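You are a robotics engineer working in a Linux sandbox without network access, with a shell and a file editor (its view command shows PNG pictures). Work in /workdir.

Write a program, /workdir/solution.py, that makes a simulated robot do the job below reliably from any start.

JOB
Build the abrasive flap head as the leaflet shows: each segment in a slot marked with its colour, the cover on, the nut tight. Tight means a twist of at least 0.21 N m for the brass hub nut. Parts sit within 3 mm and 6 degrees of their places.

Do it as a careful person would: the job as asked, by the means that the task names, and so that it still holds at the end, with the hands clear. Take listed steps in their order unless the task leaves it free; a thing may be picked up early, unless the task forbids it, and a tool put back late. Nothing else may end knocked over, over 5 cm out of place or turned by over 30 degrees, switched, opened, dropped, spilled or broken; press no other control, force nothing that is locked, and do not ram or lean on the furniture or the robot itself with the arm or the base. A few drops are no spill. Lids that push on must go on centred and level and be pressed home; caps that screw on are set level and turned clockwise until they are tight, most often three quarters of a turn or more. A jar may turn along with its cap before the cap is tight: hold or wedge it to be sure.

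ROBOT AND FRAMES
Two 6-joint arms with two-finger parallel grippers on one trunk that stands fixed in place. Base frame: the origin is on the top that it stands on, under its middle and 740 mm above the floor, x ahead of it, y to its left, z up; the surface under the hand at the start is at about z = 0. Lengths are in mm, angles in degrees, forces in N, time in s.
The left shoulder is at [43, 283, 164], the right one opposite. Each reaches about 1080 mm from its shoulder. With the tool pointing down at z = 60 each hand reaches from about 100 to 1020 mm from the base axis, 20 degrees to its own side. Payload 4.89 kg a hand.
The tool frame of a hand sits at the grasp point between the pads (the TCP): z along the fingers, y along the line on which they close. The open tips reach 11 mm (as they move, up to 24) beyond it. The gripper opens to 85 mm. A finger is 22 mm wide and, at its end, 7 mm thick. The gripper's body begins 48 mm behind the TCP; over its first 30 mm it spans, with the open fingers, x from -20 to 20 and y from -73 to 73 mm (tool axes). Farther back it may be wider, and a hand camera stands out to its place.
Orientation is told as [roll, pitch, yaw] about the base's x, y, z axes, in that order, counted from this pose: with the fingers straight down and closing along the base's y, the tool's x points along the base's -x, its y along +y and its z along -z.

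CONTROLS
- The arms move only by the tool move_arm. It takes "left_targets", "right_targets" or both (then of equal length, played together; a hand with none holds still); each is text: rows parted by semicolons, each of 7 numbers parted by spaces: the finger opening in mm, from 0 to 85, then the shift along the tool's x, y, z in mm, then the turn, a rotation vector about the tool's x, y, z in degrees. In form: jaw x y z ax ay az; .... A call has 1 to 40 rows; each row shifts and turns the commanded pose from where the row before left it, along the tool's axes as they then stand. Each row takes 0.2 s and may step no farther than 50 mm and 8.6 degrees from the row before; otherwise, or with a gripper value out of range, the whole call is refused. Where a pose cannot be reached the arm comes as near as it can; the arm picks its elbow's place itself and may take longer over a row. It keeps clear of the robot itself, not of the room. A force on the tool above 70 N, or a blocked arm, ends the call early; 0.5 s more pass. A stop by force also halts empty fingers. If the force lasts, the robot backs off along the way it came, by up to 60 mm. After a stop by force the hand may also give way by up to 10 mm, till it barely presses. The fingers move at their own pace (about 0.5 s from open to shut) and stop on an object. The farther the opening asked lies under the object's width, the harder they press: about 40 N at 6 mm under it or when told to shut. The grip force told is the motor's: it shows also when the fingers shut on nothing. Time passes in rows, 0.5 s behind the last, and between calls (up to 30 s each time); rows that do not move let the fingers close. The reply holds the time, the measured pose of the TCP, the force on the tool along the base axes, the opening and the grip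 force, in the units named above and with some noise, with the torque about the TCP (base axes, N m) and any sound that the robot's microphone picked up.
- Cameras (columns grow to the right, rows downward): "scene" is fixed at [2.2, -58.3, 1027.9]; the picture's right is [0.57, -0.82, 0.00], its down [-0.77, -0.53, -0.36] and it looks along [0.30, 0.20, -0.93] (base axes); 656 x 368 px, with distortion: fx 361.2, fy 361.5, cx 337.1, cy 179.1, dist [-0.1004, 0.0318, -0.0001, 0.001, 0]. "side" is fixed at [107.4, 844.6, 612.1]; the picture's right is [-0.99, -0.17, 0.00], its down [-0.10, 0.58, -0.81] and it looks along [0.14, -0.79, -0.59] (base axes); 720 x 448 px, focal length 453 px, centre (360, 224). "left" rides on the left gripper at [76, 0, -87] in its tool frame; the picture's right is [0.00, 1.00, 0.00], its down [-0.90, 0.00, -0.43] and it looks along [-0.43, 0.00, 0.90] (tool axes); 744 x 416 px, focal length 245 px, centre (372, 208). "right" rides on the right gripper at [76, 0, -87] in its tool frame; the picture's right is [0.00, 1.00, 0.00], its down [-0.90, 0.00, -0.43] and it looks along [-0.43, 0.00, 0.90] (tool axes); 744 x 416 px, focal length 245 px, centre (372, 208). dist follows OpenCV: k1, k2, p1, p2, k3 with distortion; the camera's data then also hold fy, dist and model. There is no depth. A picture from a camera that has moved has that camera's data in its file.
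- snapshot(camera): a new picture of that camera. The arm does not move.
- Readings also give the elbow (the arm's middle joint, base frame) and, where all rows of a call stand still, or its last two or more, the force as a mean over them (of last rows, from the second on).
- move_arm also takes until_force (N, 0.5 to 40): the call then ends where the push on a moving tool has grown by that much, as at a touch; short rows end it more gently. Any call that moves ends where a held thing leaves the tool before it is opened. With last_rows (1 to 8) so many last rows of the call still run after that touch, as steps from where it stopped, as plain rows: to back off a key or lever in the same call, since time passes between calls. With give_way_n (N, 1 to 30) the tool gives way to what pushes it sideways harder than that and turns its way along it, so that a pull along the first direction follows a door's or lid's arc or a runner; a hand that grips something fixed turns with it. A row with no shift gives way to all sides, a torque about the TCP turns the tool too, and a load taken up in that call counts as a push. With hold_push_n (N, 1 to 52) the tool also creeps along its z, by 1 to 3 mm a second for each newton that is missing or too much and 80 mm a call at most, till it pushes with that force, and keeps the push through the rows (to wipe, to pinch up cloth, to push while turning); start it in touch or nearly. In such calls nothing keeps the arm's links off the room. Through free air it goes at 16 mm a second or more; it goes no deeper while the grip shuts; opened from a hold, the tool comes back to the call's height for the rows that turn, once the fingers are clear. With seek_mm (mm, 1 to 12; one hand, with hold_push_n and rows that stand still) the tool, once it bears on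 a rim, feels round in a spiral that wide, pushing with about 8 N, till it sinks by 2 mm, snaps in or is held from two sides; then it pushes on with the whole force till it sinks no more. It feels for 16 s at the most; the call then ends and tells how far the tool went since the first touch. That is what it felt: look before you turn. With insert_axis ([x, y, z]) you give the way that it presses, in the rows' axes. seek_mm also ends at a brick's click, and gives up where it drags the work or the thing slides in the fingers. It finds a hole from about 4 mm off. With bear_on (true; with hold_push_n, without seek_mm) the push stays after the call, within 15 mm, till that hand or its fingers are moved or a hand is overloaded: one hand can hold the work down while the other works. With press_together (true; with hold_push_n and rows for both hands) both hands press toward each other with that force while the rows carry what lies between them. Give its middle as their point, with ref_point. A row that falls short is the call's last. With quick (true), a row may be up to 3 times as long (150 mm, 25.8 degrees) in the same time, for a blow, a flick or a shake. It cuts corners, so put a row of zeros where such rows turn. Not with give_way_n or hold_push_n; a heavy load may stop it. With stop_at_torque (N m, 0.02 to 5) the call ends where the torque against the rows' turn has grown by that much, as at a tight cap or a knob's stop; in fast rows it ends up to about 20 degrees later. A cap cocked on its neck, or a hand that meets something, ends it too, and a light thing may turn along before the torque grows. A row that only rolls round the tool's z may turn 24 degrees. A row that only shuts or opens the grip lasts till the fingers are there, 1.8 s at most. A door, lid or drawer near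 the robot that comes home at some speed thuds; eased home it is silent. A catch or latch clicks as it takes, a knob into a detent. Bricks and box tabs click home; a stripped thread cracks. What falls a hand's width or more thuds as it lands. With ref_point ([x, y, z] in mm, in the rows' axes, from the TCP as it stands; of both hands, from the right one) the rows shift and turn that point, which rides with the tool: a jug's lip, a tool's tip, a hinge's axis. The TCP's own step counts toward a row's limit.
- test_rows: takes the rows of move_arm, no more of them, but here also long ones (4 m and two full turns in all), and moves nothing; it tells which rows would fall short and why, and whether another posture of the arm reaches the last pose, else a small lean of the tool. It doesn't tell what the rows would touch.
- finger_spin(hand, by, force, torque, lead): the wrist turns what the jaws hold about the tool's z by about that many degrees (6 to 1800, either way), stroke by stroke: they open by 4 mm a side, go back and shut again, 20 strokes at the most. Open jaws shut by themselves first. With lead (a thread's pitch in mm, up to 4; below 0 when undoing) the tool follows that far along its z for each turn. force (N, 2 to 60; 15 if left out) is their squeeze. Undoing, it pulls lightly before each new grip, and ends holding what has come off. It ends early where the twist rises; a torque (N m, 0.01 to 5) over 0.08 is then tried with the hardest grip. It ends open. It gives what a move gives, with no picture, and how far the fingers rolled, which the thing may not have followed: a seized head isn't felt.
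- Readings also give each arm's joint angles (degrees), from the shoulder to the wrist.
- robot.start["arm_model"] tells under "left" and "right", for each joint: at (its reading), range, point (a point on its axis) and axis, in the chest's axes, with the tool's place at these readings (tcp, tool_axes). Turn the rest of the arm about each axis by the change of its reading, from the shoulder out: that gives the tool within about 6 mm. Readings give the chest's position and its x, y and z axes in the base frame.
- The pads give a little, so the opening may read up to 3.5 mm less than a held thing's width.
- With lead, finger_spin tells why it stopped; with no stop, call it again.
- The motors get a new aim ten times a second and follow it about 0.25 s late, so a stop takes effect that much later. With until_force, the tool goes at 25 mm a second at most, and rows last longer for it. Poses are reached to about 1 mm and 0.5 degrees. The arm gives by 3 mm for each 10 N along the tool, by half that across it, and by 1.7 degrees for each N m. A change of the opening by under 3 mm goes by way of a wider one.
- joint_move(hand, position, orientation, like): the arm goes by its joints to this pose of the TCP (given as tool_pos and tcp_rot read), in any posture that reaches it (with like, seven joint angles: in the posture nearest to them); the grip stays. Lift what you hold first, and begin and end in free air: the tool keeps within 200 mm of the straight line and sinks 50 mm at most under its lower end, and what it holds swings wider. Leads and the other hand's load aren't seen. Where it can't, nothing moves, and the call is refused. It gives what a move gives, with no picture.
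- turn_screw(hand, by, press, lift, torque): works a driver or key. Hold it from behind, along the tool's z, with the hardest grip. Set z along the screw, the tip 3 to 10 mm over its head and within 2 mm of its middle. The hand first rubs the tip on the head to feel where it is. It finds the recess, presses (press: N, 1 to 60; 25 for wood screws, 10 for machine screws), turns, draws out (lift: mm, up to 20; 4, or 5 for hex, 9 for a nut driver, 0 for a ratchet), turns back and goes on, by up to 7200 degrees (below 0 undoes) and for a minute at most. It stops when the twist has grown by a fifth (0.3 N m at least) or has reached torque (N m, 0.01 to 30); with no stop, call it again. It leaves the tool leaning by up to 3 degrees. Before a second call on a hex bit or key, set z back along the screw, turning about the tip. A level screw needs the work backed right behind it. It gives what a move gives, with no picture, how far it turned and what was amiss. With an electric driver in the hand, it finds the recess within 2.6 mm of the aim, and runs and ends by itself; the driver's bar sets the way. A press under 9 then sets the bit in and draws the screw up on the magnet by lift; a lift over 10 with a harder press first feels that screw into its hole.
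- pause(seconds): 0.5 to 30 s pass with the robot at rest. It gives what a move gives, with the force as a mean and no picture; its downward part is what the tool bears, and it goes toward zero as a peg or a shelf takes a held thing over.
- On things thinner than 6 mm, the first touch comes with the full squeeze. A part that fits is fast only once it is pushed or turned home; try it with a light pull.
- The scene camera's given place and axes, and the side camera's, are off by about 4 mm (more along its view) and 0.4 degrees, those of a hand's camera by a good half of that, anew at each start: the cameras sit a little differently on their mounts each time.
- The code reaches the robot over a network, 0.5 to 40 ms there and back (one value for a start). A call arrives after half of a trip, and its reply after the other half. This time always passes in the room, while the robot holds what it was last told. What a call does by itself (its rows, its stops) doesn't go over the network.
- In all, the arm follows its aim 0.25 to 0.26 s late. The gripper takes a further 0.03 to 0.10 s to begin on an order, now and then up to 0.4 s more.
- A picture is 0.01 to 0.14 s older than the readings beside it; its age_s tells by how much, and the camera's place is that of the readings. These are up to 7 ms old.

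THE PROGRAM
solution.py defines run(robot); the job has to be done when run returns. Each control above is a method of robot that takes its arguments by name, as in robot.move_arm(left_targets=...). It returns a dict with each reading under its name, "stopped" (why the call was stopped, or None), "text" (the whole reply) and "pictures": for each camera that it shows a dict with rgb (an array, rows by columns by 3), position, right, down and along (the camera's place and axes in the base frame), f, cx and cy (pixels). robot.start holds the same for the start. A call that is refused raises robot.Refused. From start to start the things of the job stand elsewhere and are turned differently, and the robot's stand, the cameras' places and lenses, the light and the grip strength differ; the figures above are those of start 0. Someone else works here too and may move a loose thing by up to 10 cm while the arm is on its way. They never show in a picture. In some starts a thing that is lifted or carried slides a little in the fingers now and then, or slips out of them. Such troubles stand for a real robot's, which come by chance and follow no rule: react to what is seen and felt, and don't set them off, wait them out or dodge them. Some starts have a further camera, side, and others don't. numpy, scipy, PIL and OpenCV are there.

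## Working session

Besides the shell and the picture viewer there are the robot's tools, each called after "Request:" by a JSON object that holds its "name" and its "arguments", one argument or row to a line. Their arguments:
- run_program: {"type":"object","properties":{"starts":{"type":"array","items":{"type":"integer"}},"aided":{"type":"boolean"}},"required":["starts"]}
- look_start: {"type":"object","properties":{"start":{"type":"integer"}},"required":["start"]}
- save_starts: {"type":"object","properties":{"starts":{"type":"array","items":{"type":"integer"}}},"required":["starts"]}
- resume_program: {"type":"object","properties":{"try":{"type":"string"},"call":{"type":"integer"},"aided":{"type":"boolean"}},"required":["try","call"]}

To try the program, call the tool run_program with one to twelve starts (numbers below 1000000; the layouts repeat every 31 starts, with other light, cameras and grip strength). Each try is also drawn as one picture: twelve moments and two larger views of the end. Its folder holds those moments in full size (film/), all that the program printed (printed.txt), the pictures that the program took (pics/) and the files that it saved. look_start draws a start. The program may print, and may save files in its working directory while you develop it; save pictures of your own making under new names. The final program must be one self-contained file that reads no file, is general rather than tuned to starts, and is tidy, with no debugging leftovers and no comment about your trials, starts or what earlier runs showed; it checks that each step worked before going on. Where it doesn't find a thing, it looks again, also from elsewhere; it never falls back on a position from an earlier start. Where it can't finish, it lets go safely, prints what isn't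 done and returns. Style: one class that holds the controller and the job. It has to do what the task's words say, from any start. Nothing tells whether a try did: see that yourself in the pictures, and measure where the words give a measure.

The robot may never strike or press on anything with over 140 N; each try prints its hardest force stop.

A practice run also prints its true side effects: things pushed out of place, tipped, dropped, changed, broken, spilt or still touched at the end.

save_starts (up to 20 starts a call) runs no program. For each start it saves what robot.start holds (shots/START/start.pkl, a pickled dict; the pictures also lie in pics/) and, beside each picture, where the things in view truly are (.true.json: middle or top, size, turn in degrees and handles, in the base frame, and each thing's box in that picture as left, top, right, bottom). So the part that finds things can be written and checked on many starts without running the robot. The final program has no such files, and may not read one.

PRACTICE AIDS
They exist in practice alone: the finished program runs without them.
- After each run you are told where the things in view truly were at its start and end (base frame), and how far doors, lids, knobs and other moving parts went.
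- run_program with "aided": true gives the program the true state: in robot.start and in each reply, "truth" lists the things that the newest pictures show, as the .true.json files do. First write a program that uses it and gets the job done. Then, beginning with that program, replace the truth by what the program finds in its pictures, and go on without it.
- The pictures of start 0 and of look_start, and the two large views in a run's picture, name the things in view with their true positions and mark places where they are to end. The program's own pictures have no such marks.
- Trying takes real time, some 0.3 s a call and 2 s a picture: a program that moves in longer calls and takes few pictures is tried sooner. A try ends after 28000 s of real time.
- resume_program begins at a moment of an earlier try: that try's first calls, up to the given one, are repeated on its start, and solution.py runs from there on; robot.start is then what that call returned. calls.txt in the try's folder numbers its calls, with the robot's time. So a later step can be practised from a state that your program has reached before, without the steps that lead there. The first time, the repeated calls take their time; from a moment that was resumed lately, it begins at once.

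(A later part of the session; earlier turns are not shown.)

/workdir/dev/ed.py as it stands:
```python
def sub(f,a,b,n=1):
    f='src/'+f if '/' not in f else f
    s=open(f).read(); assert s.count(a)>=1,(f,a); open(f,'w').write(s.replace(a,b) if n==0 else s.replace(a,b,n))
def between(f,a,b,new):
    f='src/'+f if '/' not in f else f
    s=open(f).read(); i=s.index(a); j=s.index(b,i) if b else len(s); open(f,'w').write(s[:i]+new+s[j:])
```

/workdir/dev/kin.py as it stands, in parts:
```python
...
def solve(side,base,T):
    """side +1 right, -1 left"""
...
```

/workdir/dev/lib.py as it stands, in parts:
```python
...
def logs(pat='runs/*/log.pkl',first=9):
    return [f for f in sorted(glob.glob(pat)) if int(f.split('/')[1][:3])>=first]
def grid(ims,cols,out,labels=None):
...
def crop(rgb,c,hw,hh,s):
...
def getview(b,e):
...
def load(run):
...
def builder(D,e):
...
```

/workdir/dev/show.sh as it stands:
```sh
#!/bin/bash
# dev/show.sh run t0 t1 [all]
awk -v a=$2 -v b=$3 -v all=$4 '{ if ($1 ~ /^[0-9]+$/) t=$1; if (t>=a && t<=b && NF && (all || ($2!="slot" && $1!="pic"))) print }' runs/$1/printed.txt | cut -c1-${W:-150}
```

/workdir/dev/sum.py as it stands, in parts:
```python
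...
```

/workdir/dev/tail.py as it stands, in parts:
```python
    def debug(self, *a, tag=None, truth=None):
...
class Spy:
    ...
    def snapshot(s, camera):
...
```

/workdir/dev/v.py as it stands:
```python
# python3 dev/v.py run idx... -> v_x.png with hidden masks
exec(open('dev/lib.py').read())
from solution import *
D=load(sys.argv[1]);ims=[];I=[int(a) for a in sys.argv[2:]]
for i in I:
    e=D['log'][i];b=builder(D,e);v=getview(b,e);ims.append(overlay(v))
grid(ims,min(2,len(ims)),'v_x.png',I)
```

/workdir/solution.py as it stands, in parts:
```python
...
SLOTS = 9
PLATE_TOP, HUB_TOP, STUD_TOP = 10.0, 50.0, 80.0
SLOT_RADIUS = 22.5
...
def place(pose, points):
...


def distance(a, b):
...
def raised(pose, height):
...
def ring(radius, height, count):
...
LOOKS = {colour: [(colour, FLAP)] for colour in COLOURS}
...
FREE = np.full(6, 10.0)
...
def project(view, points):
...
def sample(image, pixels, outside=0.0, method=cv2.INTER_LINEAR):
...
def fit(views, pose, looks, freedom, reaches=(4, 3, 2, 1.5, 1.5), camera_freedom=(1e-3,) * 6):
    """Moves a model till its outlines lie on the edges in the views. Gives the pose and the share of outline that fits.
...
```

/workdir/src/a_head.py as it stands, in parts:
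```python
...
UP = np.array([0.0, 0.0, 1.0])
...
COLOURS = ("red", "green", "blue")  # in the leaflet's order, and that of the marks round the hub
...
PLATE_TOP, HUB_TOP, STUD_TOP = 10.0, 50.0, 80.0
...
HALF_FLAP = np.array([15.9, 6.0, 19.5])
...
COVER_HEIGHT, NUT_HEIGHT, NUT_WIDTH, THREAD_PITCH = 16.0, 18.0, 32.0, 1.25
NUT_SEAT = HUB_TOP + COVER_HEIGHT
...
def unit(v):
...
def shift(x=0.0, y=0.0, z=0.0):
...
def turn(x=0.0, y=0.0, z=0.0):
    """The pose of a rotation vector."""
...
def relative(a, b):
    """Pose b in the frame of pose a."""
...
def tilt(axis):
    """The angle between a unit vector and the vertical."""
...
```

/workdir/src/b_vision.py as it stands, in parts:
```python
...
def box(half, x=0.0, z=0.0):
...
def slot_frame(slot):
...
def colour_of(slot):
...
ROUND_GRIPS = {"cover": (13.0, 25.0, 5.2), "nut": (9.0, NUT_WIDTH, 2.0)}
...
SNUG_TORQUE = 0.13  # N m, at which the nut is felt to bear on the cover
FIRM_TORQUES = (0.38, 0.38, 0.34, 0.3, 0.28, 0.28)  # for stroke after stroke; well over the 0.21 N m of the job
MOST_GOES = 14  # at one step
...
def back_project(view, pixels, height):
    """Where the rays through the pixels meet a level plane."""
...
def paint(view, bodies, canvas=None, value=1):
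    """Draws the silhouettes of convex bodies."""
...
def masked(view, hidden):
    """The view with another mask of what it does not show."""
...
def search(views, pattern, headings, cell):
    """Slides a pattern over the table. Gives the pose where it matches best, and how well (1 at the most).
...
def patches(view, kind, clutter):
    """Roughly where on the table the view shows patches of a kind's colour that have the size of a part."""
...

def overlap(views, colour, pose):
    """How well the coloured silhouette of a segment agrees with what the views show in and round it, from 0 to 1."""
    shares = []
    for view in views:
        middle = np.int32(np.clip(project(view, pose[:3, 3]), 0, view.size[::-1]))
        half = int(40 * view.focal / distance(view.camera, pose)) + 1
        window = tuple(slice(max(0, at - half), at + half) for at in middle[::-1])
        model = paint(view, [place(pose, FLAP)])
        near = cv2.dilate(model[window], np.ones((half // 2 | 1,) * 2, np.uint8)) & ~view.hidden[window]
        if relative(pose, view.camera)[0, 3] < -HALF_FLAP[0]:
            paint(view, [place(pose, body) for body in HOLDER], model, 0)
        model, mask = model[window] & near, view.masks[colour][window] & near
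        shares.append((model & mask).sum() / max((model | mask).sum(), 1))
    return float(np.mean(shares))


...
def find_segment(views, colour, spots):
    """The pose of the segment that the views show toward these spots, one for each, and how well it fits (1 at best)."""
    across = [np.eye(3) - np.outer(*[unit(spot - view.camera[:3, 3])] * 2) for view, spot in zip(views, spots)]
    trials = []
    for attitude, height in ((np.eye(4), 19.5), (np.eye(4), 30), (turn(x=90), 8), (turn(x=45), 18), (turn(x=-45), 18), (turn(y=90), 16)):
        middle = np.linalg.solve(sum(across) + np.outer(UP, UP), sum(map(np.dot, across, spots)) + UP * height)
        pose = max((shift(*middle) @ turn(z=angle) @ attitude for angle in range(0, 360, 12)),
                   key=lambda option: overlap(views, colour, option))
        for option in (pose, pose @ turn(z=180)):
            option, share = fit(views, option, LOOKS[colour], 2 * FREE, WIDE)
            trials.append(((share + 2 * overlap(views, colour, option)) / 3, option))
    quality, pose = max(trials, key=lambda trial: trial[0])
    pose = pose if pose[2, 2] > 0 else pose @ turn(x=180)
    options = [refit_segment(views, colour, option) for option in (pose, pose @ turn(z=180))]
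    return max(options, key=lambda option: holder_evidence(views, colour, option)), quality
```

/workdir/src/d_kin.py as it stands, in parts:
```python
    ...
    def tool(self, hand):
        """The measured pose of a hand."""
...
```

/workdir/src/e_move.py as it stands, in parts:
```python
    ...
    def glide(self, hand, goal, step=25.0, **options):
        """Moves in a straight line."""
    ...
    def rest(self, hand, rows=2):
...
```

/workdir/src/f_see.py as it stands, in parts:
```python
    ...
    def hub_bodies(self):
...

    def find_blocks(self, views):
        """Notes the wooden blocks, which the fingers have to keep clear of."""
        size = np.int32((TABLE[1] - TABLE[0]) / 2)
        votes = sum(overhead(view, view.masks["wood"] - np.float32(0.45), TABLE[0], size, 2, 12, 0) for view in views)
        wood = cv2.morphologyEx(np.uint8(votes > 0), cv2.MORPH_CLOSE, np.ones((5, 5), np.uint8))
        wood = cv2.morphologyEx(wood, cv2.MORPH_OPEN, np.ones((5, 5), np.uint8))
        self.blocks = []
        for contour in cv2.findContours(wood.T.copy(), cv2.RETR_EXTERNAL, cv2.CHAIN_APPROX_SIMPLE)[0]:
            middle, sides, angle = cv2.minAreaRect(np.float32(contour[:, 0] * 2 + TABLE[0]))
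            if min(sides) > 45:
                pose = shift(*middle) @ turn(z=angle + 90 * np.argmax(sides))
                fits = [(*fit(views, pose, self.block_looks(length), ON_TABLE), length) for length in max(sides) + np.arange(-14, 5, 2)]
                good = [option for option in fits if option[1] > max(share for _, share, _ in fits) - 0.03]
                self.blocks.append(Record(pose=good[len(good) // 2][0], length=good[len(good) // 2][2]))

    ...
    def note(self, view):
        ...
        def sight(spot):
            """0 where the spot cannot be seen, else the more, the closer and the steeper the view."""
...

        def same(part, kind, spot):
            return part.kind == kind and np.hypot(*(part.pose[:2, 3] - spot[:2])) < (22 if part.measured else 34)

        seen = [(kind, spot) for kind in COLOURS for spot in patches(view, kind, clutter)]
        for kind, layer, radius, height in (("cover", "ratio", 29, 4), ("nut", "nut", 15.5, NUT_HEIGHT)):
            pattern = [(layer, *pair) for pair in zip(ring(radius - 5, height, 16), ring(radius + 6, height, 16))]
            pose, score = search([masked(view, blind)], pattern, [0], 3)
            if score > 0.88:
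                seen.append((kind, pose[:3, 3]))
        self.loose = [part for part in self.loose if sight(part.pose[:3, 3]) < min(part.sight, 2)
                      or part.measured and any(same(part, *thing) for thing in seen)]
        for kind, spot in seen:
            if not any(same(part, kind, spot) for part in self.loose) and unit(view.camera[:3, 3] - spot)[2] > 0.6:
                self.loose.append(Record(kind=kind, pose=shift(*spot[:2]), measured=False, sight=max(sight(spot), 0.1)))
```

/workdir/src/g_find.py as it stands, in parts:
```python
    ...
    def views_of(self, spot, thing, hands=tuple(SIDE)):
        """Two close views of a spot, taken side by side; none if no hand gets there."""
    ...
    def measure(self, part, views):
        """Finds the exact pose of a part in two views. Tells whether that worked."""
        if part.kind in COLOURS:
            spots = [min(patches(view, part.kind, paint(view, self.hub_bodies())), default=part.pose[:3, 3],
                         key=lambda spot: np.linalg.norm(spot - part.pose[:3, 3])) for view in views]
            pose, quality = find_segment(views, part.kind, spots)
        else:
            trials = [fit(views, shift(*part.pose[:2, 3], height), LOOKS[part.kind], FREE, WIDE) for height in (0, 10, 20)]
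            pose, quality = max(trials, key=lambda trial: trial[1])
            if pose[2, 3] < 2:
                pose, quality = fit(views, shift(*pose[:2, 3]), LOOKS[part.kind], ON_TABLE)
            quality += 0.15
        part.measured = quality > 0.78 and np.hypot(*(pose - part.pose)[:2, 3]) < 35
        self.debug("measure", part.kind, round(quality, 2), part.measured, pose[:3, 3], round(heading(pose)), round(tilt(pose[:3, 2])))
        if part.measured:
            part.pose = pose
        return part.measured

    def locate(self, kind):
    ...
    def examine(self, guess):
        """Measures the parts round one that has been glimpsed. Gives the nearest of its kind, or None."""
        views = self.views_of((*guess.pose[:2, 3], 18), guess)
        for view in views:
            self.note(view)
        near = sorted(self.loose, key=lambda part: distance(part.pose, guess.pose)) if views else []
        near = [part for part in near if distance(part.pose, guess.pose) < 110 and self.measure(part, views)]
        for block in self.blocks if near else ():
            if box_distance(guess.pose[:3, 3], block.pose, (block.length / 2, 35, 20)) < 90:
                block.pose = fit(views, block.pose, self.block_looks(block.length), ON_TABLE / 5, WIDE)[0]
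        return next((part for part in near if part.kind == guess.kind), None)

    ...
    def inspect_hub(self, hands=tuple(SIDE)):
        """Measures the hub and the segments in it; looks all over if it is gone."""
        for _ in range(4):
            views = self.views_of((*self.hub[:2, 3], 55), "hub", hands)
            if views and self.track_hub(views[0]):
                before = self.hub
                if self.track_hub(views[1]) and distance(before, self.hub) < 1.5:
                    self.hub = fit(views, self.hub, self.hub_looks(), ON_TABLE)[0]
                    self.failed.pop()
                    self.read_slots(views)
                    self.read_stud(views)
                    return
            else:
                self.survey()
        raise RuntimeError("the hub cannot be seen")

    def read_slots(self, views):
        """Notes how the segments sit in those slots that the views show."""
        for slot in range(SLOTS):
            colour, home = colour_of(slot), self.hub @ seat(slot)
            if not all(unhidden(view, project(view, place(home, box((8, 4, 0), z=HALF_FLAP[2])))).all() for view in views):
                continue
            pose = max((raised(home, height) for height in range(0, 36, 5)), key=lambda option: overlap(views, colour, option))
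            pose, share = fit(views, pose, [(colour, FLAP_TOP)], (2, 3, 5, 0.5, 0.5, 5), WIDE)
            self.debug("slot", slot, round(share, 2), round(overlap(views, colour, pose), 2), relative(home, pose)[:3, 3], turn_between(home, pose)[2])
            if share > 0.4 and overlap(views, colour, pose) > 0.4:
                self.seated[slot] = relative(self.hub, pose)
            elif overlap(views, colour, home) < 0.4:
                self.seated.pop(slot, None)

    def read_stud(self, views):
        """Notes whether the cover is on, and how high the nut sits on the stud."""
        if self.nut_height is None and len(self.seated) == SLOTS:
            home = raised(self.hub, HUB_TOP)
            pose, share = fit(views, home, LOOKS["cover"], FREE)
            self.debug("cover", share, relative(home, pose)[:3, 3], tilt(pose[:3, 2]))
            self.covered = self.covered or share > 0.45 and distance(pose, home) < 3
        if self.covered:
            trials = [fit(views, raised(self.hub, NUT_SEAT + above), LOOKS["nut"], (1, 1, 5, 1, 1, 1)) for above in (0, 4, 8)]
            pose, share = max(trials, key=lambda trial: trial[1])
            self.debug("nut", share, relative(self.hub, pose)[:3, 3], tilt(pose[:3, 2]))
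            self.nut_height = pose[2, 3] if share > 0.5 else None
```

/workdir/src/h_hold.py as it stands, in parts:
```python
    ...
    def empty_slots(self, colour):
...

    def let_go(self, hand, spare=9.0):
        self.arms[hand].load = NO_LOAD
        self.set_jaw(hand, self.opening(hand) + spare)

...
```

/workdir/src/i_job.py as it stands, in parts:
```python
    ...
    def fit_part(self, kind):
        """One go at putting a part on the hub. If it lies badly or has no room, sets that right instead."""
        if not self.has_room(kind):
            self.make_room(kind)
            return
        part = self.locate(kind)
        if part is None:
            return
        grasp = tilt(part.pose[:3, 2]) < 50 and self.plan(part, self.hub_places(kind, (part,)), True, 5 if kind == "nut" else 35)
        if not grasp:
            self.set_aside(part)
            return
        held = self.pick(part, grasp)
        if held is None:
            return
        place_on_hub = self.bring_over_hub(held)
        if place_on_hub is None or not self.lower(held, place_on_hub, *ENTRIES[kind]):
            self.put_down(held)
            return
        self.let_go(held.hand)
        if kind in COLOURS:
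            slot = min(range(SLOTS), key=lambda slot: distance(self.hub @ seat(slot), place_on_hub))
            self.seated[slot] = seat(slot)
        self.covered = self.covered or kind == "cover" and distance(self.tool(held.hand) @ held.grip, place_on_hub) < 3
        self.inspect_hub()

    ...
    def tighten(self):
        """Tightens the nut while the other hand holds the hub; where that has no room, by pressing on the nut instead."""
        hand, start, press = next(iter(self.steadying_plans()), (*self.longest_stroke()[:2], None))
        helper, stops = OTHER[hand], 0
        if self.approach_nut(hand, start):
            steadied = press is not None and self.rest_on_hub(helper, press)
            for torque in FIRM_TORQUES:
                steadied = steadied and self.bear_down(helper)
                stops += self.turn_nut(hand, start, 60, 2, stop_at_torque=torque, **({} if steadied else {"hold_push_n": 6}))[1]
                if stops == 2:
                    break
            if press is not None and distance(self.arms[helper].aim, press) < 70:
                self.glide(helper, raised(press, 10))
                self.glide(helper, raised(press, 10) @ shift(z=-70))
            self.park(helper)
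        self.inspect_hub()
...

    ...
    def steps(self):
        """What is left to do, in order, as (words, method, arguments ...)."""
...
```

Request:
{"name": "run_program", "arguments": {
  "starts": [20,18,26,12,21,22],
  "aided": true
}}

```text
start 20: the program ran to its end; ended at 854 s after 521 calls; force stops 0; side effects: none; picture: runs/023_start20/film.png
truly, at the start (base frame, mm): slotted hub middle [135.0, -1.0, 40.0], turned 81.0 degrees; coarse abrasive segment middle [414.0, 222.0, 20.0], turned -123.0 degrees; medium abrasive segment middle [231.0, -90.0, 20.0], turned -175.0 degrees; fine abrasive segment middle [371.0, 319.0, 20.0], turned 154.0 degrees; coarse abrasive segment middle [390.0, 73.0, 20.0], turned 85.0 degrees; medium abrasive segment middle [250.0, 426.0, 20.0], turned 34.0 degrees; fine abrasive segment middle [239.0, -338.0, 20.0], turned -38.0 degrees; coarse abrasive segment middle [298.0, 313.0, 20.0], turned 14.0 degrees; medium abrasive segment middle [413.0, -110.0, 20.0], turned 124.0 degrees; fine abrasive segment middle [305.0, -265.0, 20.0], turned -52.0 degrees; hub cover middle [399.0, -208.0, 8.0], turned -175.0 degrees; brass hub nut middle [413.0, 154.0, 9.0], turned 65.0 degrees; flap head leaflet middle [579.0, -41.0, 133.0], turned -94.0 degrees
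truly, at the end (base frame, mm): slotted hub middle [170.0, 13.0, 40.0], turned 56.0 degrees; coarse abrasive segment middle [172.0, 57.0, 30.0], turned 86.0 degrees; medium abrasive segment middle [152.0, -27.0, 30.0], turned -113.0 degrees; fine abrasive segment middle [200.0, 44.0, 30.0], turned 47.0 degrees; coarse abrasive segment middle [206.0, -12.0, 30.0], turned -34.0 degrees; medium abrasive segment middle [214.0, 17.0, 30.0], turned 6.0 degrees; fine abrasive segment middle [127.0, 22.0, 30.0], turned 166.0 degrees; coarse abrasive segment middle [131.0, -7.0, 30.0], turned -153.0 degrees; medium abrasive segment middle [144.0, 47.0, 30.0], turned 126.0 degrees; fine abrasive segment middle [183.0, -31.0, 30.0], turned -74.0 degrees; hub cover middle [399.0, -208.0, 8.0], turned -175.0 degrees; brass hub nut middle [170.0, 13.0, 75.0], turned 2.0 degrees

start 18: the program ran to its end; ended at 907 s after 530 calls; force stops 0; side effects: none; picture: runs/023_start18/film.png
truly, at the start (base frame, mm): slotted hub middle [100.0, 118.0, 40.0], turned 106.0 degrees; coarse abrasive segment middle [406.0, 323.0, 20.0], turned 51.0 degrees; medium abrasive segment middle [176.0, 316.0, 20.0], turned -76.0 degrees; fine abrasive segment middle [406.0, 254.0, 20.0], turned -15.0 degrees; coarse abrasive segment middle [312.0, -122.0, 20.0], turned -5.0 degrees; medium abrasive segment middle [332.0, 348.0, 20.0], turned 150.0 degrees; fine abrasive segment middle [169.0, -8.0, 20.0], turned 58.0 degrees; coarse abrasive segment middle [321.0, 437.0, 20.0], turned 173.0 degrees; medium abrasive segment middle [156.0, -182.0, 20.0], turned -64.0 degrees; fine abrasive segment middle [355.0, 56.0, 20.0], turned 123.0 degrees; hub cover middle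 [322.0, -221.0, 8.0], turned -107.0 degrees; brass hub nut middle [98.0, 225.0, 9.0], turned -15.0 degrees; flap head leaflet middle [560.0, 93.0, 133.0], turned -87.0 degrees; ribbed block middle [230.0, -120.0, 10.0], turned -90.0 degrees
truly, at the end (base frame, mm): slotted hub middle [91.0, 92.0, 40.0], turned 103.0 degrees; coarse abrasive segment middle [78.0, 50.0, 30.0], turned -106.0 degrees; medium abrasive segment middle [46.0, 99.0, 30.0], turned 171.0 degrees; fine abrasive segment middle [88.0, 136.0, 30.0], turned 94.0 degrees; coarse abrasive segment middle [133.0, 103.0, 30.0], turned 14.0 degrees; medium abrasive segment middle [116.0, 128.0, 30.0], turned 55.0 degrees; fine abrasive segment middle [130.0, 72.0, 30.0], turned -29.0 degrees; coarse abrasive segment middle [61.0, 125.0, 30.0], turned 134.0 degrees; medium abrasive segment middle [109.0, 52.0, 30.0], turned -66.0 degrees; fine abrasive segment middle [54.0, 68.0, 30.0], turned -147.0 degrees; hub cover middle [91.0, 93.0, 58.0], turned 177.0 degrees; brass hub nut middle [91.0, 92.0, 75.0], turned 65.0 degrees

start 26: the program ran to its end; ended at 1060 s after 618 calls; force stops 0; side effects: none; picture: runs/023_start26/film.png
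truly, at the start (base frame, mm): slotted hub middle [163.0, -89.0, 40.0], turned -24.0 degrees; coarse abrasive segment middle [220.0, 159.0, 11.0], turned 61.0 degrees; medium abrasive segment middle [276.0, -201.0, 20.0], turned -171.0 degrees; fine abrasive segment middle [426.0, 108.0, 20.0], turned 139.0 degrees; coarse abrasive segment middle [305.0, -343.0, 20.0], turned 73.0 degrees; medium abrasive segment middle [375.0, 210.0, 20.0], turned 8.0 degrees; fine abrasive segment middle [402.0, -160.0, 20.0], turned 155.0 degrees; coarse abrasive segment middle [363.0, -76.0, 20.0], turned 103.0 degrees; medium abrasive segment middle [138.0, -272.0, 20.0], turned -69.0 degrees; fine abrasive segment middle [387.0, -214.0, 20.0], turned -28.0 degrees; hub cover middle [406.0, 27.0, 8.0], turned 75.0 degrees; brass hub nut middle [129.0, 305.0, 9.0], turned -81.0 degrees; flap head leaflet middle [592.0, -104.0, 133.0], turned -99.0 degrees; ribbed block middle [284.0, 157.0, 10.0], turned -86.0 degrees
truly, at the end (base frame, mm): slotted hub middle [165.0, -89.0, 40.0], turned -27.0 degrees; coarse abrasive segment middle [144.0, -129.0, 30.0], turned -117.0 degrees; medium abrasive segment middle [175.0, -132.0, 30.0], turned -77.0 degrees; fine abrasive segment middle [170.0, -46.0, 30.0], turned 83.0 degrees; coarse abrasive segment middle [210.0, -87.0, 30.0], turned 3.0 degrees; medium abrasive segment middle [123.0, -77.0, 30.0], turned 163.0 degrees; fine abrasive segment middle [201.0, -116.0, 30.0], turned -36.0 degrees; coarse abrasive segment middle [142.0, -53.0, 30.0], turned 123.0 degrees; medium abrasive segment middle [197.0, -60.0, 30.0], turned 43.0 degrees; fine abrasive segment middle [124.0, -107.0, 30.0], turned -157.0 degrees; hub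 cover middle [165.0, -90.0, 58.0], turned 138.0 degrees; brass hub nut middle [165.0, -89.0, 75.0], turned -39.0 degrees

start 12: the program ran to its end; ended at 896 s after 535 calls; force stops 0; side effects: none; picture: runs/023_start12/film.png
truly, at the start (base frame, mm): slotted hub middle [361.0, -45.0, 40.0], turned -4.0 degrees; coarse abrasive segment middle [278.0, 6.0, 20.0], turned 88.0 degrees; medium abrasive segment middle [343.0, -195.0, 20.0], turned -59.0 degrees; fine abrasive segment middle [421.0, 90.0, 20.0], turned 69.0 degrees; coarse abrasive segment middle [155.0, -144.0, 20.0], turned -3.0 degrees; medium abrasive segment middle [140.0, 233.0, 20.0], turned 138.0 degrees; fine abrasive segment middle [321.0, -267.0, 20.0], turned 34.0 degrees; coarse abrasive segment middle [224.0, -124.0, 20.0], turned -36.0 degrees; medium abrasive segment middle [181.0, -421.0, 11.0], turned -81.0 degrees; fine abrasive segment middle [388.0, -376.0, 20.0], turned 170.0 degrees; hub cover middle [398.0, -280.0, 8.0], turned -16.0 degrees; brass hub nut middle [206.0, -57.0, 9.0], turned 146.0 degrees; flap head leaflet middle [581.0, -198.0, 133.0], turned -85.0 degrees; ribbed block middle [230.0, -320.0, 10.0], turned -90.0 degrees
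truly, at the end (base frame, mm): slotted hub middle [362.0, -44.0, 40.0], turned -6.0 degrees; coarse abrasive segment middle [357.0, -88.0, 30.0], turned -97.0 degrees; medium abrasive segment middle [318.0, -48.0, 30.0], turned -176.0 degrees; fine abrasive segment middle [404.0, -56.0, 30.0], turned -16.0 degrees; coarse abrasive segment middle [402.0, -27.0, 30.0], turned 24.0 degrees; medium abrasive segment middle [385.0, -81.0, 30.0], turned -56.0 degrees; fine abrasive segment middle [330.0, -75.0, 30.0], turned -137.0 degrees; coarse abrasive segment middle [326.0, -18.0, 30.0], turned 144.0 degrees; medium abrasive segment middle [381.0, -4.0, 30.0], turned 64.0 degrees; fine abrasive segment middle [351.0, -2.0, 30.0], turned 103.0 degrees; hub cover middle [362.0, -44.0, 58.0], turned 159.0 degrees; brass hub nut middle [362.0, -44.0, 75.0], turned -93.0 degrees

start 21: the program ran to its end; ended at 913 s after 562 calls; force stops 0; side effects: none; picture: runs/023_start21/film.png
truly, at the start (base frame, mm): slotted hub middle [167.0, 76.0, 40.0], turned -57.0 degrees; coarse abrasive segment middle [350.0, 364.0, 20.0], turned -16.0 degrees; medium abrasive segment middle [309.0, -39.0, 20.0], turned -80.0 degrees; fine abrasive segment middle [290.0, 523.0, 20.0], turned -88.0 degrees; coarse abrasive segment middle [264.0, 207.0, 20.0], turned -144.0 degrees; medium abrasive segment middle [384.0, 196.0, 20.0], turned 145.0 degrees; fine abrasive segment middle [331.0, 135.0, 20.0], turned 106.0 degrees; coarse abrasive segment middle [158.0, 529.0, 6.0], turned 47.0 degrees; medium abrasive segment middle [87.0, -216.0, 20.0], turned -65.0 degrees; fine abrasive segment middle [349.0, -196.0, 20.0], turned -130.0 degrees;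 hub cover middle [291.0, -115.0, 8.0], turned 2.0 degrees; brass hub nut middle [374.0, 417.0, 9.0], turned -172.0 degrees; flap head leaflet middle [606.0, 136.0, 133.0], turned -92.0 degrees
truly, at the end (base frame, mm): slotted hub middle [167.0, 78.0, 40.0], turned -58.0 degrees; coarse abrasive segment middle [130.0, 55.0, 30.0], turned -148.0 degrees; medium abrasive segment middle [210.0, 88.0, 30.0], turned 14.0 degrees; fine abrasive segment middle [124.0, 83.0, 30.0], turned 173.0 degrees; coarse abrasive segment middle [165.0, 122.0, 30.0], turned 93.0 degrees; medium abrasive segment middle [154.0, 35.0, 30.0], turned -107.0 degrees; fine abrasive segment middle [194.0, 114.0, 30.0], turned 53.0 degrees; coarse abrasive segment middle [207.0, 57.0, 30.0], turned -28.0 degrees; medium abrasive segment middle [138.0, 111.0, 30.0], turned 132.0 degrees; fine abrasive segment middle [184.0, 38.0, 30.0], turned -68.0 degrees; hub cover middle [168.0, 77.0, 58.0], turned -160.0 degrees; brass hub nut middle [167.0, 78.0, 75.0], turned 108.0 degrees

start 22: the program ran to its end; ended at 988 s after 598 calls; force stops 0; side effects: none; picture: runs/023_start22/film.png
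truly, at the start (base frame, mm): slotted hub middle [322.0, 14.0, 40.0], turned 84.0 degrees; coarse abrasive segment middle [111.0, 289.0, 20.0], turned 9.0 degrees; medium abrasive segment middle [195.0, 481.0, 6.0], turned 17.0 degrees; fine abrasive segment middle [103.0, 189.0, 20.0], turned -56.0 degrees; coarse abrasive segment middle [366.0, -138.0, 20.0], turned 165.0 degrees; medium abrasive segment middle [221.0, 3.0, 20.0], turned 119.0 degrees; fine abrasive segment middle [124.0, -56.0, 20.0], turned 92.0 degrees; coarse abrasive segment middle [320.0, 123.0, 20.0], turned 25.0 degrees; medium abrasive segment middle [301.0, -121.0, 20.0], turned -143.0 degrees; fine abrasive segment middle [217.0, -292.0, 20.0], turned 16.0 degrees; hub cover middle [-48.0, -113.0, 8.0], turned -94.0 degrees; brass hub nut middle [226.0, 152.0, 9.0], turned -93.0 degrees; flap head leaflet middle [537.0, -10.0, 133.0], turned -99.0 degrees
truly, at the end (base frame, mm): slotted hub middle [322.0, 15.0, 40.0], turned 81.0 degrees; coarse abrasive segment middle [365.0, 8.0, 30.0], turned -9.0 degrees; medium abrasive segment middle [323.0, -29.0, 30.0], turned -89.0 degrees; fine abrasive segment middle [337.0, 57.0, 30.0], turned 71.0 degrees; coarse abrasive segment middle [295.0, -19.0, 30.0], turned -129.0 degrees; medium abrasive segment middle [284.0, 36.0, 30.0], turned 151.0 degrees; fine abrasive segment middle [350.0, -18.0, 30.0], turned -49.0 degrees; coarse abrasive segment middle [307.0, 56.0, 30.0], turned 110.0 degrees; medium abrasive segment middle [360.0, 38.0, 30.0], turned 31.0 degrees; fine abrasive segment middle [279.0, 7.0, 30.0], turned -169.0 degrees; hub cover middle [322.0, 15.0, 58.0], turned 32.0 degrees; brass hub nut middle [322.0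, 15.0, 75.0], turned -64.0 degrees
```

```bash
cd /workdir; python3 dev/sum.py 023; cat > dev/nut.sh <<'E'
#!/bin/bash
for d in runs/$1_*; do echo "== $d"; grep -E " (stroke|steady) " $d/printed.txt | grep -v "0.13} [0-9.]* False" | sed "s/{'hold_push_n': 5, 'stop_at_torque'//; s/{'stop_at_torque'//; s/ stroke ://" | tr -d '[],' | awk '$2=="steady"{printf "%s | ", $0; next} {printf "%s %s %s dz%s other%s nut%s hub%s | ", $2,$3,$4,$7,$17,$18,$19} END{print ""}'; done
E
chmod +x dev/nut.sh; dev/nut.sh 023
```

```text
023_start12 281:red!#1 putL 345:green#1 put 409:green#2 The flap head is built.
023_start18 295:MAKE 308:MOVE 318:green#1 399:MAKE 413:MOVE 420:blue#1 465:MAKE 480:MOVE 488:blue#1 put 646:nut#1 The flap head is built.
023_start20 94:MAKE 114:MOVE 121:red#1 173:MAKE 184:MOVE 191:red#1 put !!226.6 stopped in row 34 (left hand): the held thing left the tool; the commanded pose is now the measured one ; 244:red#2 + + + The flap head is built.
023_start21 167:red#1 186:red#2 putL 224:red#3 put 289:red#4 put 455:green#1 + + The flap head is built.
023_start22 put 176:red#1 338:green#1 putL 386:green#2 431:green#3 put 502:green#4 + + The flap head is built.
023_start26 put 98:red#1 143:red#2 putL 278:red#1 put 339:red#2 put 474:green#1 put 792:nut#1 + + The flap head is built.
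== runs/023_start12
0.13} 99.00 True dz-0.67 other0.0 nut-77.0 hub-6.0 | 0.38} 19.30 True dz0.63 other1.9 nut-91.0 hub-6.0 | 0.38} 1.00 True dz-0.17 other1.6 nut-93.0 hub-6.0 | 
== runs/023_start18
0.13} 100.80 True dz-0.19 other-0.3 nut81.0 hub102.0 | 0.38} 16.00 True dz-0.12 other2.6 nut65.0 hub102.0 | 0.38} 14.50 True dz-1.42 other1.9 nut65.0 hub103.0 | 
== runs/023_start20
0.13} 94.40 True dz0.23 other0.6 nut17.0 hub56.0 | 0.38} 30.40 True dz1.84 other1.5 nut2.0 hub56.0 | 0.38} 0.40 True dz-0.16 other1.7 nut2.0 hub56.0 | 
== runs/023_start21
0.13} 90.30 True dz-0.42 other-0.4 nut123.0 hub-58.0 | 0.38} 28.00 True dz-0.63 other1.8 nut109.0 hub-59.0 | 0.38} 1.30 True dz0.27 other1.8 nut108.0 hub-58.0 | 
== runs/023_start22
0.13} 99.00 True dz-1.34 other-0.1 nut-54.0 hub82.0 | 0.38} 59.90 False dz-1.09 other19.3 nut-63.0 hub81.0 | 0.38} 1.80 True dz-0.79 other1.6 nut-64.0 hub81.0 | 0.34} 2.60 True dz0.51 other1.2 nut-64.0 hub81.0 | 
== runs/023_start26
0.13} 100.20 True dz-1.24 other0.1 nut-23.0 hub-27.0 | 0.38} 16.60 True dz-1.02 other0.9 nut-38.0 hub-27.0 | 0.38} 17.40 True dz-1.02 other0.4 nut-39.0 hub-27.0 | 
```

```bash
cd /workdir && grep -h " cover 0\.[0-9]* \[" runs/02[13]_*/printed.txt | tr '\n' ';'; cat > dev/t_cover.py <<'E'
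exec(open('dev/lib.py').read())
from solution import *
S=[]
for f in logs(first=16):
    try: D=load(f)
    except Exception: continue
    L=D['log']
    for i in range(len(L)-2):
        if L[i]['tag']==L[i+1]['tag']==('inspect_hub','views_of') and L[i+2]['tag']!=L[i]['tag'] and len(L[i+2]['state']['seated'])==9 and L[i+2]['state']['nut_height'] is None:
            b=builder(D,L[i]);vs=[getview(b,e) for e in L[i:i+2]];hub=L[i+2]['state']['hub']
            on=any(t['name']=='hub cover' and t['centre'][2]>50 for t in L[i]['truth'])
            for v in vs: del v.e
            S.append((f[5:-8],on,hub,vs))
pickle.dump(S,open('dev/cover.pkl','wb'))
ims=[crop(vs[0].rgb,project(vs[0],place(hub,(0,0,58))),45,45,1.9) for n,on,hub,vs in S]
o=sorted(range(len(S)),key=lambda k:S[k][1])
grid([ims[k] for k in o],8,'v_x.png',[S[k][0][1:]+' '+str(int(S[k][1])) for k in o])
E
python3 dev/t_cover.py
```

```text
798 cover 0.29 [1.41, 0.03, 3.24] 0.60;848 cover 0.62 [-0.28, -0.27, 1.52] 0.67;884 cover 0.34 [-1.87, 1.1, 2.71] 12.32;587 cover 0.45 [-1.23, 2.18, 2.44] 11.79;628 cover 0.63 [0.18, 0.2, 0.96] 0.98;678 cover 0.34 [1.48, -1.7, 1.47] 10.32;460 cover 0.36 [0.06, 0.98, 1.87] 0.96;497 cover 0.74 [-0.2, 0.24, 0.29] 1.96;548 cover 0.46 [-0.99, 0.73, 0.42] 3.71;603 cover 0.40 [1.31, -1.64, 1.3] 7.76;653 cover 0.72 [0.41, 0.14, 0.27] 0.42;693 cover 0.54 [-0.27, -0.66, 1.48] 6.84;542 cover 0.31 [0.56, 0.33, 0.93] 0.14;606 cover 0.76 [-0.55, 0.12, -0.01] 0.24;700 cover 0.45 [-0.88, -0.33, 1.56] 5.17;595 cover 0.45 [-1.2, -1.78, 1.21] 8.30;644 cover 0.35 [-0.71, -2.33, 2.78] 14.06;637 cover 0.31 [0.08, -0.28, 1.17] 1.00;680 cover 0.69 [-0.15, -0.04, 0.96] 1.54;723 cover 0.36 [-0.02, -0.03, 3.92] 3.82;685 cover 0.40 [2.05, -0.96, 1.53] 7.64;732 cover 0.70 [-0.11, -0.37, 1.05] 0.90;774 cover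 0.47 [0.17, -0.44, 1.58] 1.83;700 cover 0.32 [-0.84, -0.16, 1.64] 0.58;748 cover 0.77 [-0.44, -0.64, 0.16] 0.23;853 cover 0.40 [0.22, -0.38, 2.1] 4.03;
```

View /workdir/v_x.png

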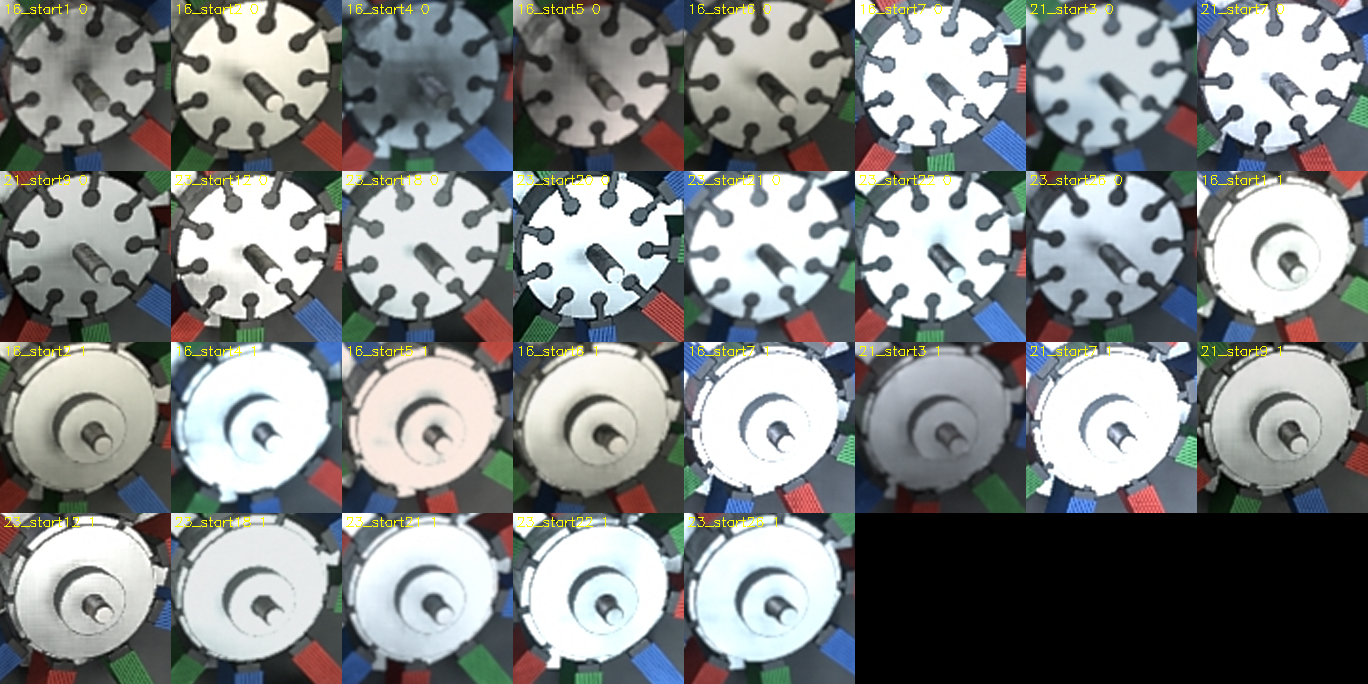

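```bash
cd /workdir && cat > dev/t_x.py <<'E'
exec(open('dev/lib.py').read())
from solution import *
S=pickle.load(open('dev/cover.pkl','rb'));o={True:[],False:[]}
for n,on,hub,views in S:
    shades = np.array([sample(view.layers["ratio"], project(view, place(hub, ring(SLOT_RADIUS, HUB_TOP, 2 * SLOTS)))) for view in views])
    c=shades[:,1::2]-shades[:,::2]
    home=raised(hub,HUB_TOP);pose, share = fit(views, home, LOOKS["cover"], FREE)
    o[on].append('%.0f/%.0f(%.2f %.1f)'%(np.median(c),np.percentile(c,80),share,distance(pose,home)))
for k in o: print(k,*o[k])
E
python3 dev/t_x.py
```

```text
True 0/0(0.65 1.5) -0/3(0.80 0.3) -0/2(0.63 1.3) 0/1(0.64 1.3) -0/1(0.81 1.0) -0/0(0.67 1.4) 1/3(0.62 1.6) 0/0(0.63 1.0) -0/2(0.74 0.4) -1/1(0.72 0.5) 0/0(0.76 0.6) -0/1(0.69 1.0) 0/1(0.70 1.1) -0/1(0.77 0.8)
False 38/41(0.33 0.9) 41/45(0.35 2.3) 35/39(0.32 0.8) 36/43(0.36 3.3) 42/44(0.35 0.6) 32/40(0.35 0.6) 39/42(0.33 3.8) 35/39(0.45 3.5) 38/40(0.36 2.1) 38/41(0.41 2.5) 37/41(0.31 1.1) 36/40(0.45 2.5) 33/39(0.31 1.2) 34/36(0.40 2.7) 43/47(0.32 1.9)
```

```bash
cd /workdir && cat runs/02[13]_*/printed.txt | grep " slot " | tr -d '[],' | python3 -c "
import sys,numpy as np
A=np.array([[float(x) for x in l.split()[3:]] for l in sys.stdin]);np.set_printoptions(precision=2,suppress=True,linewidth=150)
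p=(A[:,0]>.4)&(A[:,1]>.4);print(len(A),p.sum())
print(np.percentile(A[p],[0,0.5,2,10,50,90,98,99.5,100],axis=0))
print(np.histogram2d(A[:,0],A[:,1],bins=[np.arange(0,1.01,.1)]*2)[0].astype(int))
"; W=120 dev/show.sh 023_start12 270 300 all | grep -v pic | head -40
```

```text
1310 893
[[ 0.53  0.62 -1.11 -3.78 -1.99 -7.95]
 [ 0.66  0.65 -0.99 -1.69 -1.57 -3.24]
 [ 0.76  0.7  -0.87 -1.04 -1.17 -1.24]
 [ 0.84  0.79 -0.73 -0.61 -0.79 -0.61]
 [ 0.94  0.86 -0.12  0.06 -0.15 -0.07]
 [ 0.98  0.89  0.57  0.61  0.47  0.61]
 [ 0.98  0.91  0.9   1.32  0.81  2.42]
 [ 0.98  0.92  1.07  3.36  1.29  6.79]
 [ 0.98  0.93  1.52  3.51  2.18  7.81]]
[[186   1   1   0   0   0   0   0   0   0]
 [202   7   2   0   0   0   0   0   0   0]
 [ 13   3   0   0   0   0   0   0   0   0]
 [  1   1   0   0   0   0   0   0   0   0]
 [  0   0   0   0   0   0   0   0   0   0]
 [  0   0   0   0   0   0   0   0   2   0]
 [  0   0   0   0   0   0   0   1   5   2]
 [  0   0   0   0   0   0   0   1  19   2]
 [  0   0   0   0   0   0   8  22 166   9]
 [  0   0   0   0   0   0  11  47 563  35]]
281 hub 0.78 [-0.21, 0.31] 0.18
281 hub 0.72 [0.69, -0.75] 0.04
281 slot 0 0.83 0.90 [0.05, -0.14, -1.82] -0.45
281 slot 1 0.15 0.01 [3.07, -0.97, -2.58] 0.04
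281 slot 2 0.04 0.03 [0.64, 4.34, -1.48] -4.24
281 slot 3 0.91 0.86 [0.42, -0.46, -0.18] -0.89
281 slot 4 0.87 0.79 [-0.1, 0.33, -0.94] 0.06
281 slot 5 0.00 0.02 [0.03, 0.06, 0.03] -0.02
281 slot 6 0.77 0.86 [0.83, -3.78, -0.63] -7.33
281 slot 7 0.86 0.79 [0.43, 0.27, 2.18] 0.06
281 slot 8 0.15 0.04 [3.07, -4.1, 3.08] 1.86
281 STEP set a red segment straight 1
284 hub 0.82 [0.05, 0.44] -0.07
284 hub 0.78 [-0.14, 0.01] -0.03
284 slot 0 0.98 0.89 [0.04, -0.21, -0.91] -0.27
284 slot 1 0.12 0.01 [2.76, -0.94, -3.09] 0.36
284 slot 2 0.04 0.01 [3.31, 4.28, 4.42] -3.80
284 slot 3 0.91 0.88 [0.53, -0.3, -0.45] -0.27
284 slot 4 0.92 0.81 [-0.32, 0.52, -0.42] -0.28
284 slot 5 0.00 0.02 [-0.05, 0.62, -0.87] -0.05
284 slot 6 0.98 0.88 [0.79, -3.69, -0.28] -7.95
284 slot 7 0.96 0.84 [-0.35, -0.3, 0.14] 0.08
284 slot 8 0.16 0.04 [2.46, -4.31, 1.95] 0.92
294 closed 12.10 40.50 [-0.3, 0.8, 0.9] [0.01, -0.39, -0.1]
```

```bash
cd /workdir && python3 - <<'E'
exec(open('dev/ed.py').read())
between('g_find.py','    def read_stud',None,'''    def read_stud(self, views):
        """Notes how high the nut sits on the stud, or else whether the cover is on and hides the beads."""
        if self.covered:
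            trials = [fit(views, raised(self.hub, NUT_SEAT + above), LOOKS["nut"], (1, 1, 5, 1, 1, 1)) for above in (0, 4, 8)]
            pose, share = max(trials, key=lambda trial: trial[1])
            self.debug("nut", share, relative(self.hub, pose)[:3, 3], tilt(pose[:3, 2]))
            self.nut_height = pose[2, 3] if share > 0.55 else None
        if self.nut_height is None and len(self.seated) == SLOTS:
            home, circle = raised(self.hub, HUB_TOP), place(self.hub, ring(SLOT_RADIUS, HUB_TOP, 2 * SLOTS))
            shades = np.array([sample(view.layers["ratio"], project(view, circle)) for view in views])
            beads_show = np.percentile(shades[:, 1::2] - shades[:, ::2], 75) > 16
            self.covered = not beads_show and distance(fit(views, home, LOOKS["cover"], FREE)[0], home) < 4
            self.debug("cover", beads_show, self.covered)

    def read_strays(self, views):
        """Notes parts that have fallen onto the hub or against it."""
        spots = [(colour, spot) for colour in COLOURS if self.empty_slots(colour)
                 for spot in patches(views[0], colour, self.colour_on_hub(views[0], colour))]
        if len(self.seated) == SLOTS and self.nut_height is None:
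            kind = "nut" if self.covered else "cover"
            spots += [(kind, spot) for spot in round_spots(views[0], kind, HUB_TOP, 0.5)]
        for kind, spot in spots:
            part = Record(kind=kind, pose=shift(*spot), sight=1)
            if np.hypot(*(part.pose - self.hub)[:2, 3]) < 100 and self.measure(part, views):
                self.debug("stray", kind)
                self.loose.append(part)

''')
sub('g_find.py','''                    self.read_stud(views)
''','''                    self.read_stud(views)
                    self.read_strays(views)
''')
sub('g_find.py','share > 0.4 and overlap(views, colour, pose) > 0.4','share > 0.5 and overlap(views, colour, pose) > 0.6')
sub('g_find.py','paint(view, self.hub_bodies())), default','self.colour_on_hub(view, part.kind)), default')
sub('g_find.py','for height in (0, 10, 20)]','for height in {0, 10, 20, round(part.pose[2, 3])}]')
sub('g_find.py','''            part.pose = pose
        return''','''            part.pose = pose
            self.loose = [other for other in self.loose if other is part or not is_same(other, part.kind, pose[:3, 3])]
        return''')
sub('g_find.py','''        near = [part for part in near if distance(part.pose, guess.pose) < 110 and self.measure(part, views)]
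''','''        near = [part for part in near if distance(part.pose, guess.pose) < 110
                and any(part is other for other in self.loose) and self.measure(part, views)]
''')
sub('g_find.py','self.views_of((*guess.pose[:2, 3], 18), guess)','self.views_of(np.maximum(guess.pose[:3, 3], (-np.inf, -np.inf, 18)), guess)')
sub('f_see.py','''    def find_blocks''','''    def colour_on_hub(self, view, colour):
        """A mask of where a view shows the hub's marks and segments of one colour."""
        bodies = [place(slot_frame(slot), box((11, 5, 0), 43, PLATE_TOP)) for slot in self.empty_slots(colour)]
        bodies += [place(pose, box(HALF_FLAP + 1)) for slot, pose in self.seated.items() if colour_of(slot) == colour]
        return paint(view, [place(self.hub, body) for body in bodies])

    def find_blocks''')
between('f_see.py','        def same(part',None,'''        def same(part, kind, spot):
            if part.measured and kind in COLOURS:
                spot = back_project(view, project(view, spot), max(18, part.pose[2, 3]))
            return is_same(part, kind, spot)

        seen = [(kind, spot) for kind in COLOURS for spot in patches(view, kind, clutter)]
        seen += [(kind, spot) for kind in ROUND_GRIPS for spot in round_spots(masked(view, blind), kind, 0, 0.88)]
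        self.loose = [part for part in self.loose if sight(part.pose[:3, 3]) < min(part.sight, 2)
                      or part.measured and any(same(part, *thing) for thing in seen)]
        for kind, spot in seen:
            if not any(same(part, kind, spot) for part in self.loose) and unit(view.camera[:3, 3] - spot)[2] > 0.6:
                self.loose.append(Record(kind=kind, pose=shift(*spot[:2]), measured=False, sight=max(sight(spot), 0.1)))

''')
sub('b_vision.py','def overlap(','''def round_spots(view, kind, floor, least):
    """Where, if anywhere, the view shows the disc of the cover or the nut as it lies at the height of floor."""
    layer, radius, height = {"cover": ("ratio", 29, 4), "nut": ("nut", 15.5, NUT_HEIGHT)}[kind]
    pattern = [(layer, *pair) for pair in zip(ring(radius - 5, floor + height, 16), ring(radius + 6, floor + height, 16))]
    pose, score = search([view], pattern, [0], 3)
    return [raised(pose, floor)[:3, 3]] if score > least else []


def is_same(part, kind, spot):
    """Whether a thing of this kind that is seen at this spot is the known part."""
    return part.kind == kind and np.hypot(*(part.pose[:2, 3] - spot[:2])) < (22 if part.measured else 34)


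def overlap(''')
between('b_vision.py','    trials = []\n    for attitude','        pose = max((shift(*middle)','''    crossing = np.linalg.solve(sum(across) + 1e-6 * np.eye(3), sum(map(np.dot, across, spots)))
    starts = [(shift(), 19.5), (shift(), 30), (turn(x=90), 8), (turn(x=45), 18), (turn(x=-45), 18), (turn(y=90), 16)]
    if crossing[2] > 30:
        starts += [(attitude, crossing[2]) for attitude, _ in starts[1:]]
    trials = []
    for attitude, height in starts:
        middle = np.linalg.solve(sum(across) + np.outer(UP, UP), sum(map(np.dot, across, spots)) + UP * height)
''')
sub('i_job.py','''        self.covered = self.covered or kind == "cover" and distance(self.tool(held.hand) @ held.grip, place_on_hub) < 3
''','')
sub('i_job.py','stops == 2','stops == 3')
sub('b_vision.py','(0.38, 0.38, 0.34, 0.3, 0.28, 0.28)','(0.38, 0.38, 0.38, 0.32, 0.28, 0.28)')
sub('h_hold.py','spare=9.0','spare=6.5')
E
cat > dev/exp4.py <<'E'
class FlapHeadBuilder(FlapHeadBuilder):
    rng = None; dropped = set()
    def lower(self, held, place_on_hub, rim, enough):
        self.rng = self.rng or np.random.default_rng(int(self.robot.start['left_tool_pos'][0] * 10))
        n = len(self.steps())
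        if n not in self.dropped and len(self.seated) >= 2 and len(self.dropped) < 7 + 2 * (held.kind not in COLOURS):
            self.dropped.add(n); r = self.rng; arm = self.arms[held.hand]
            far = 1 if held.kind in COLOURS else 0.4
            goal = arm.aim @ shift(r.uniform(-15, 35), r.uniform(-25, 25), -5) @ turn(r.uniform(-8, 8) * far, r.uniform(-12, 12) * far, 0)
            self.glide(held.hand, goal); self.rest(held.hand); self.let_go(held.hand); self.rest(held.hand, 5)
            t = self.robot.r.snapshot(camera=held.hand)['truth']; self.robot.n += 1
            key = {'red': 'coarse', 'green': 'medium', 'blue': 'fine', 'cover': 'cover', 'nut': 'nut'}[held.kind]
            self.debug('DROP', held.kind, [(np.round(place(np.linalg.inv(self.hub), x['centre'])).tolist(), x['tilt']) for x in t if key in x['name'] and np.hypot(*(x['centre'] - self.hub[:3, 3])[:2]) < 150
                and not any(np.linalg.norm(place(self.hub @ p, (-9, 0, 0)) - x['centre']) < 4 for p in self.seated.values())])
            raise RuntimeError('dropped')
        return super().lower(held, place_on_hub, rim, enough)
E
./build.sh dev/tail.py dev/exp4.py
```

```text
(no output)
```

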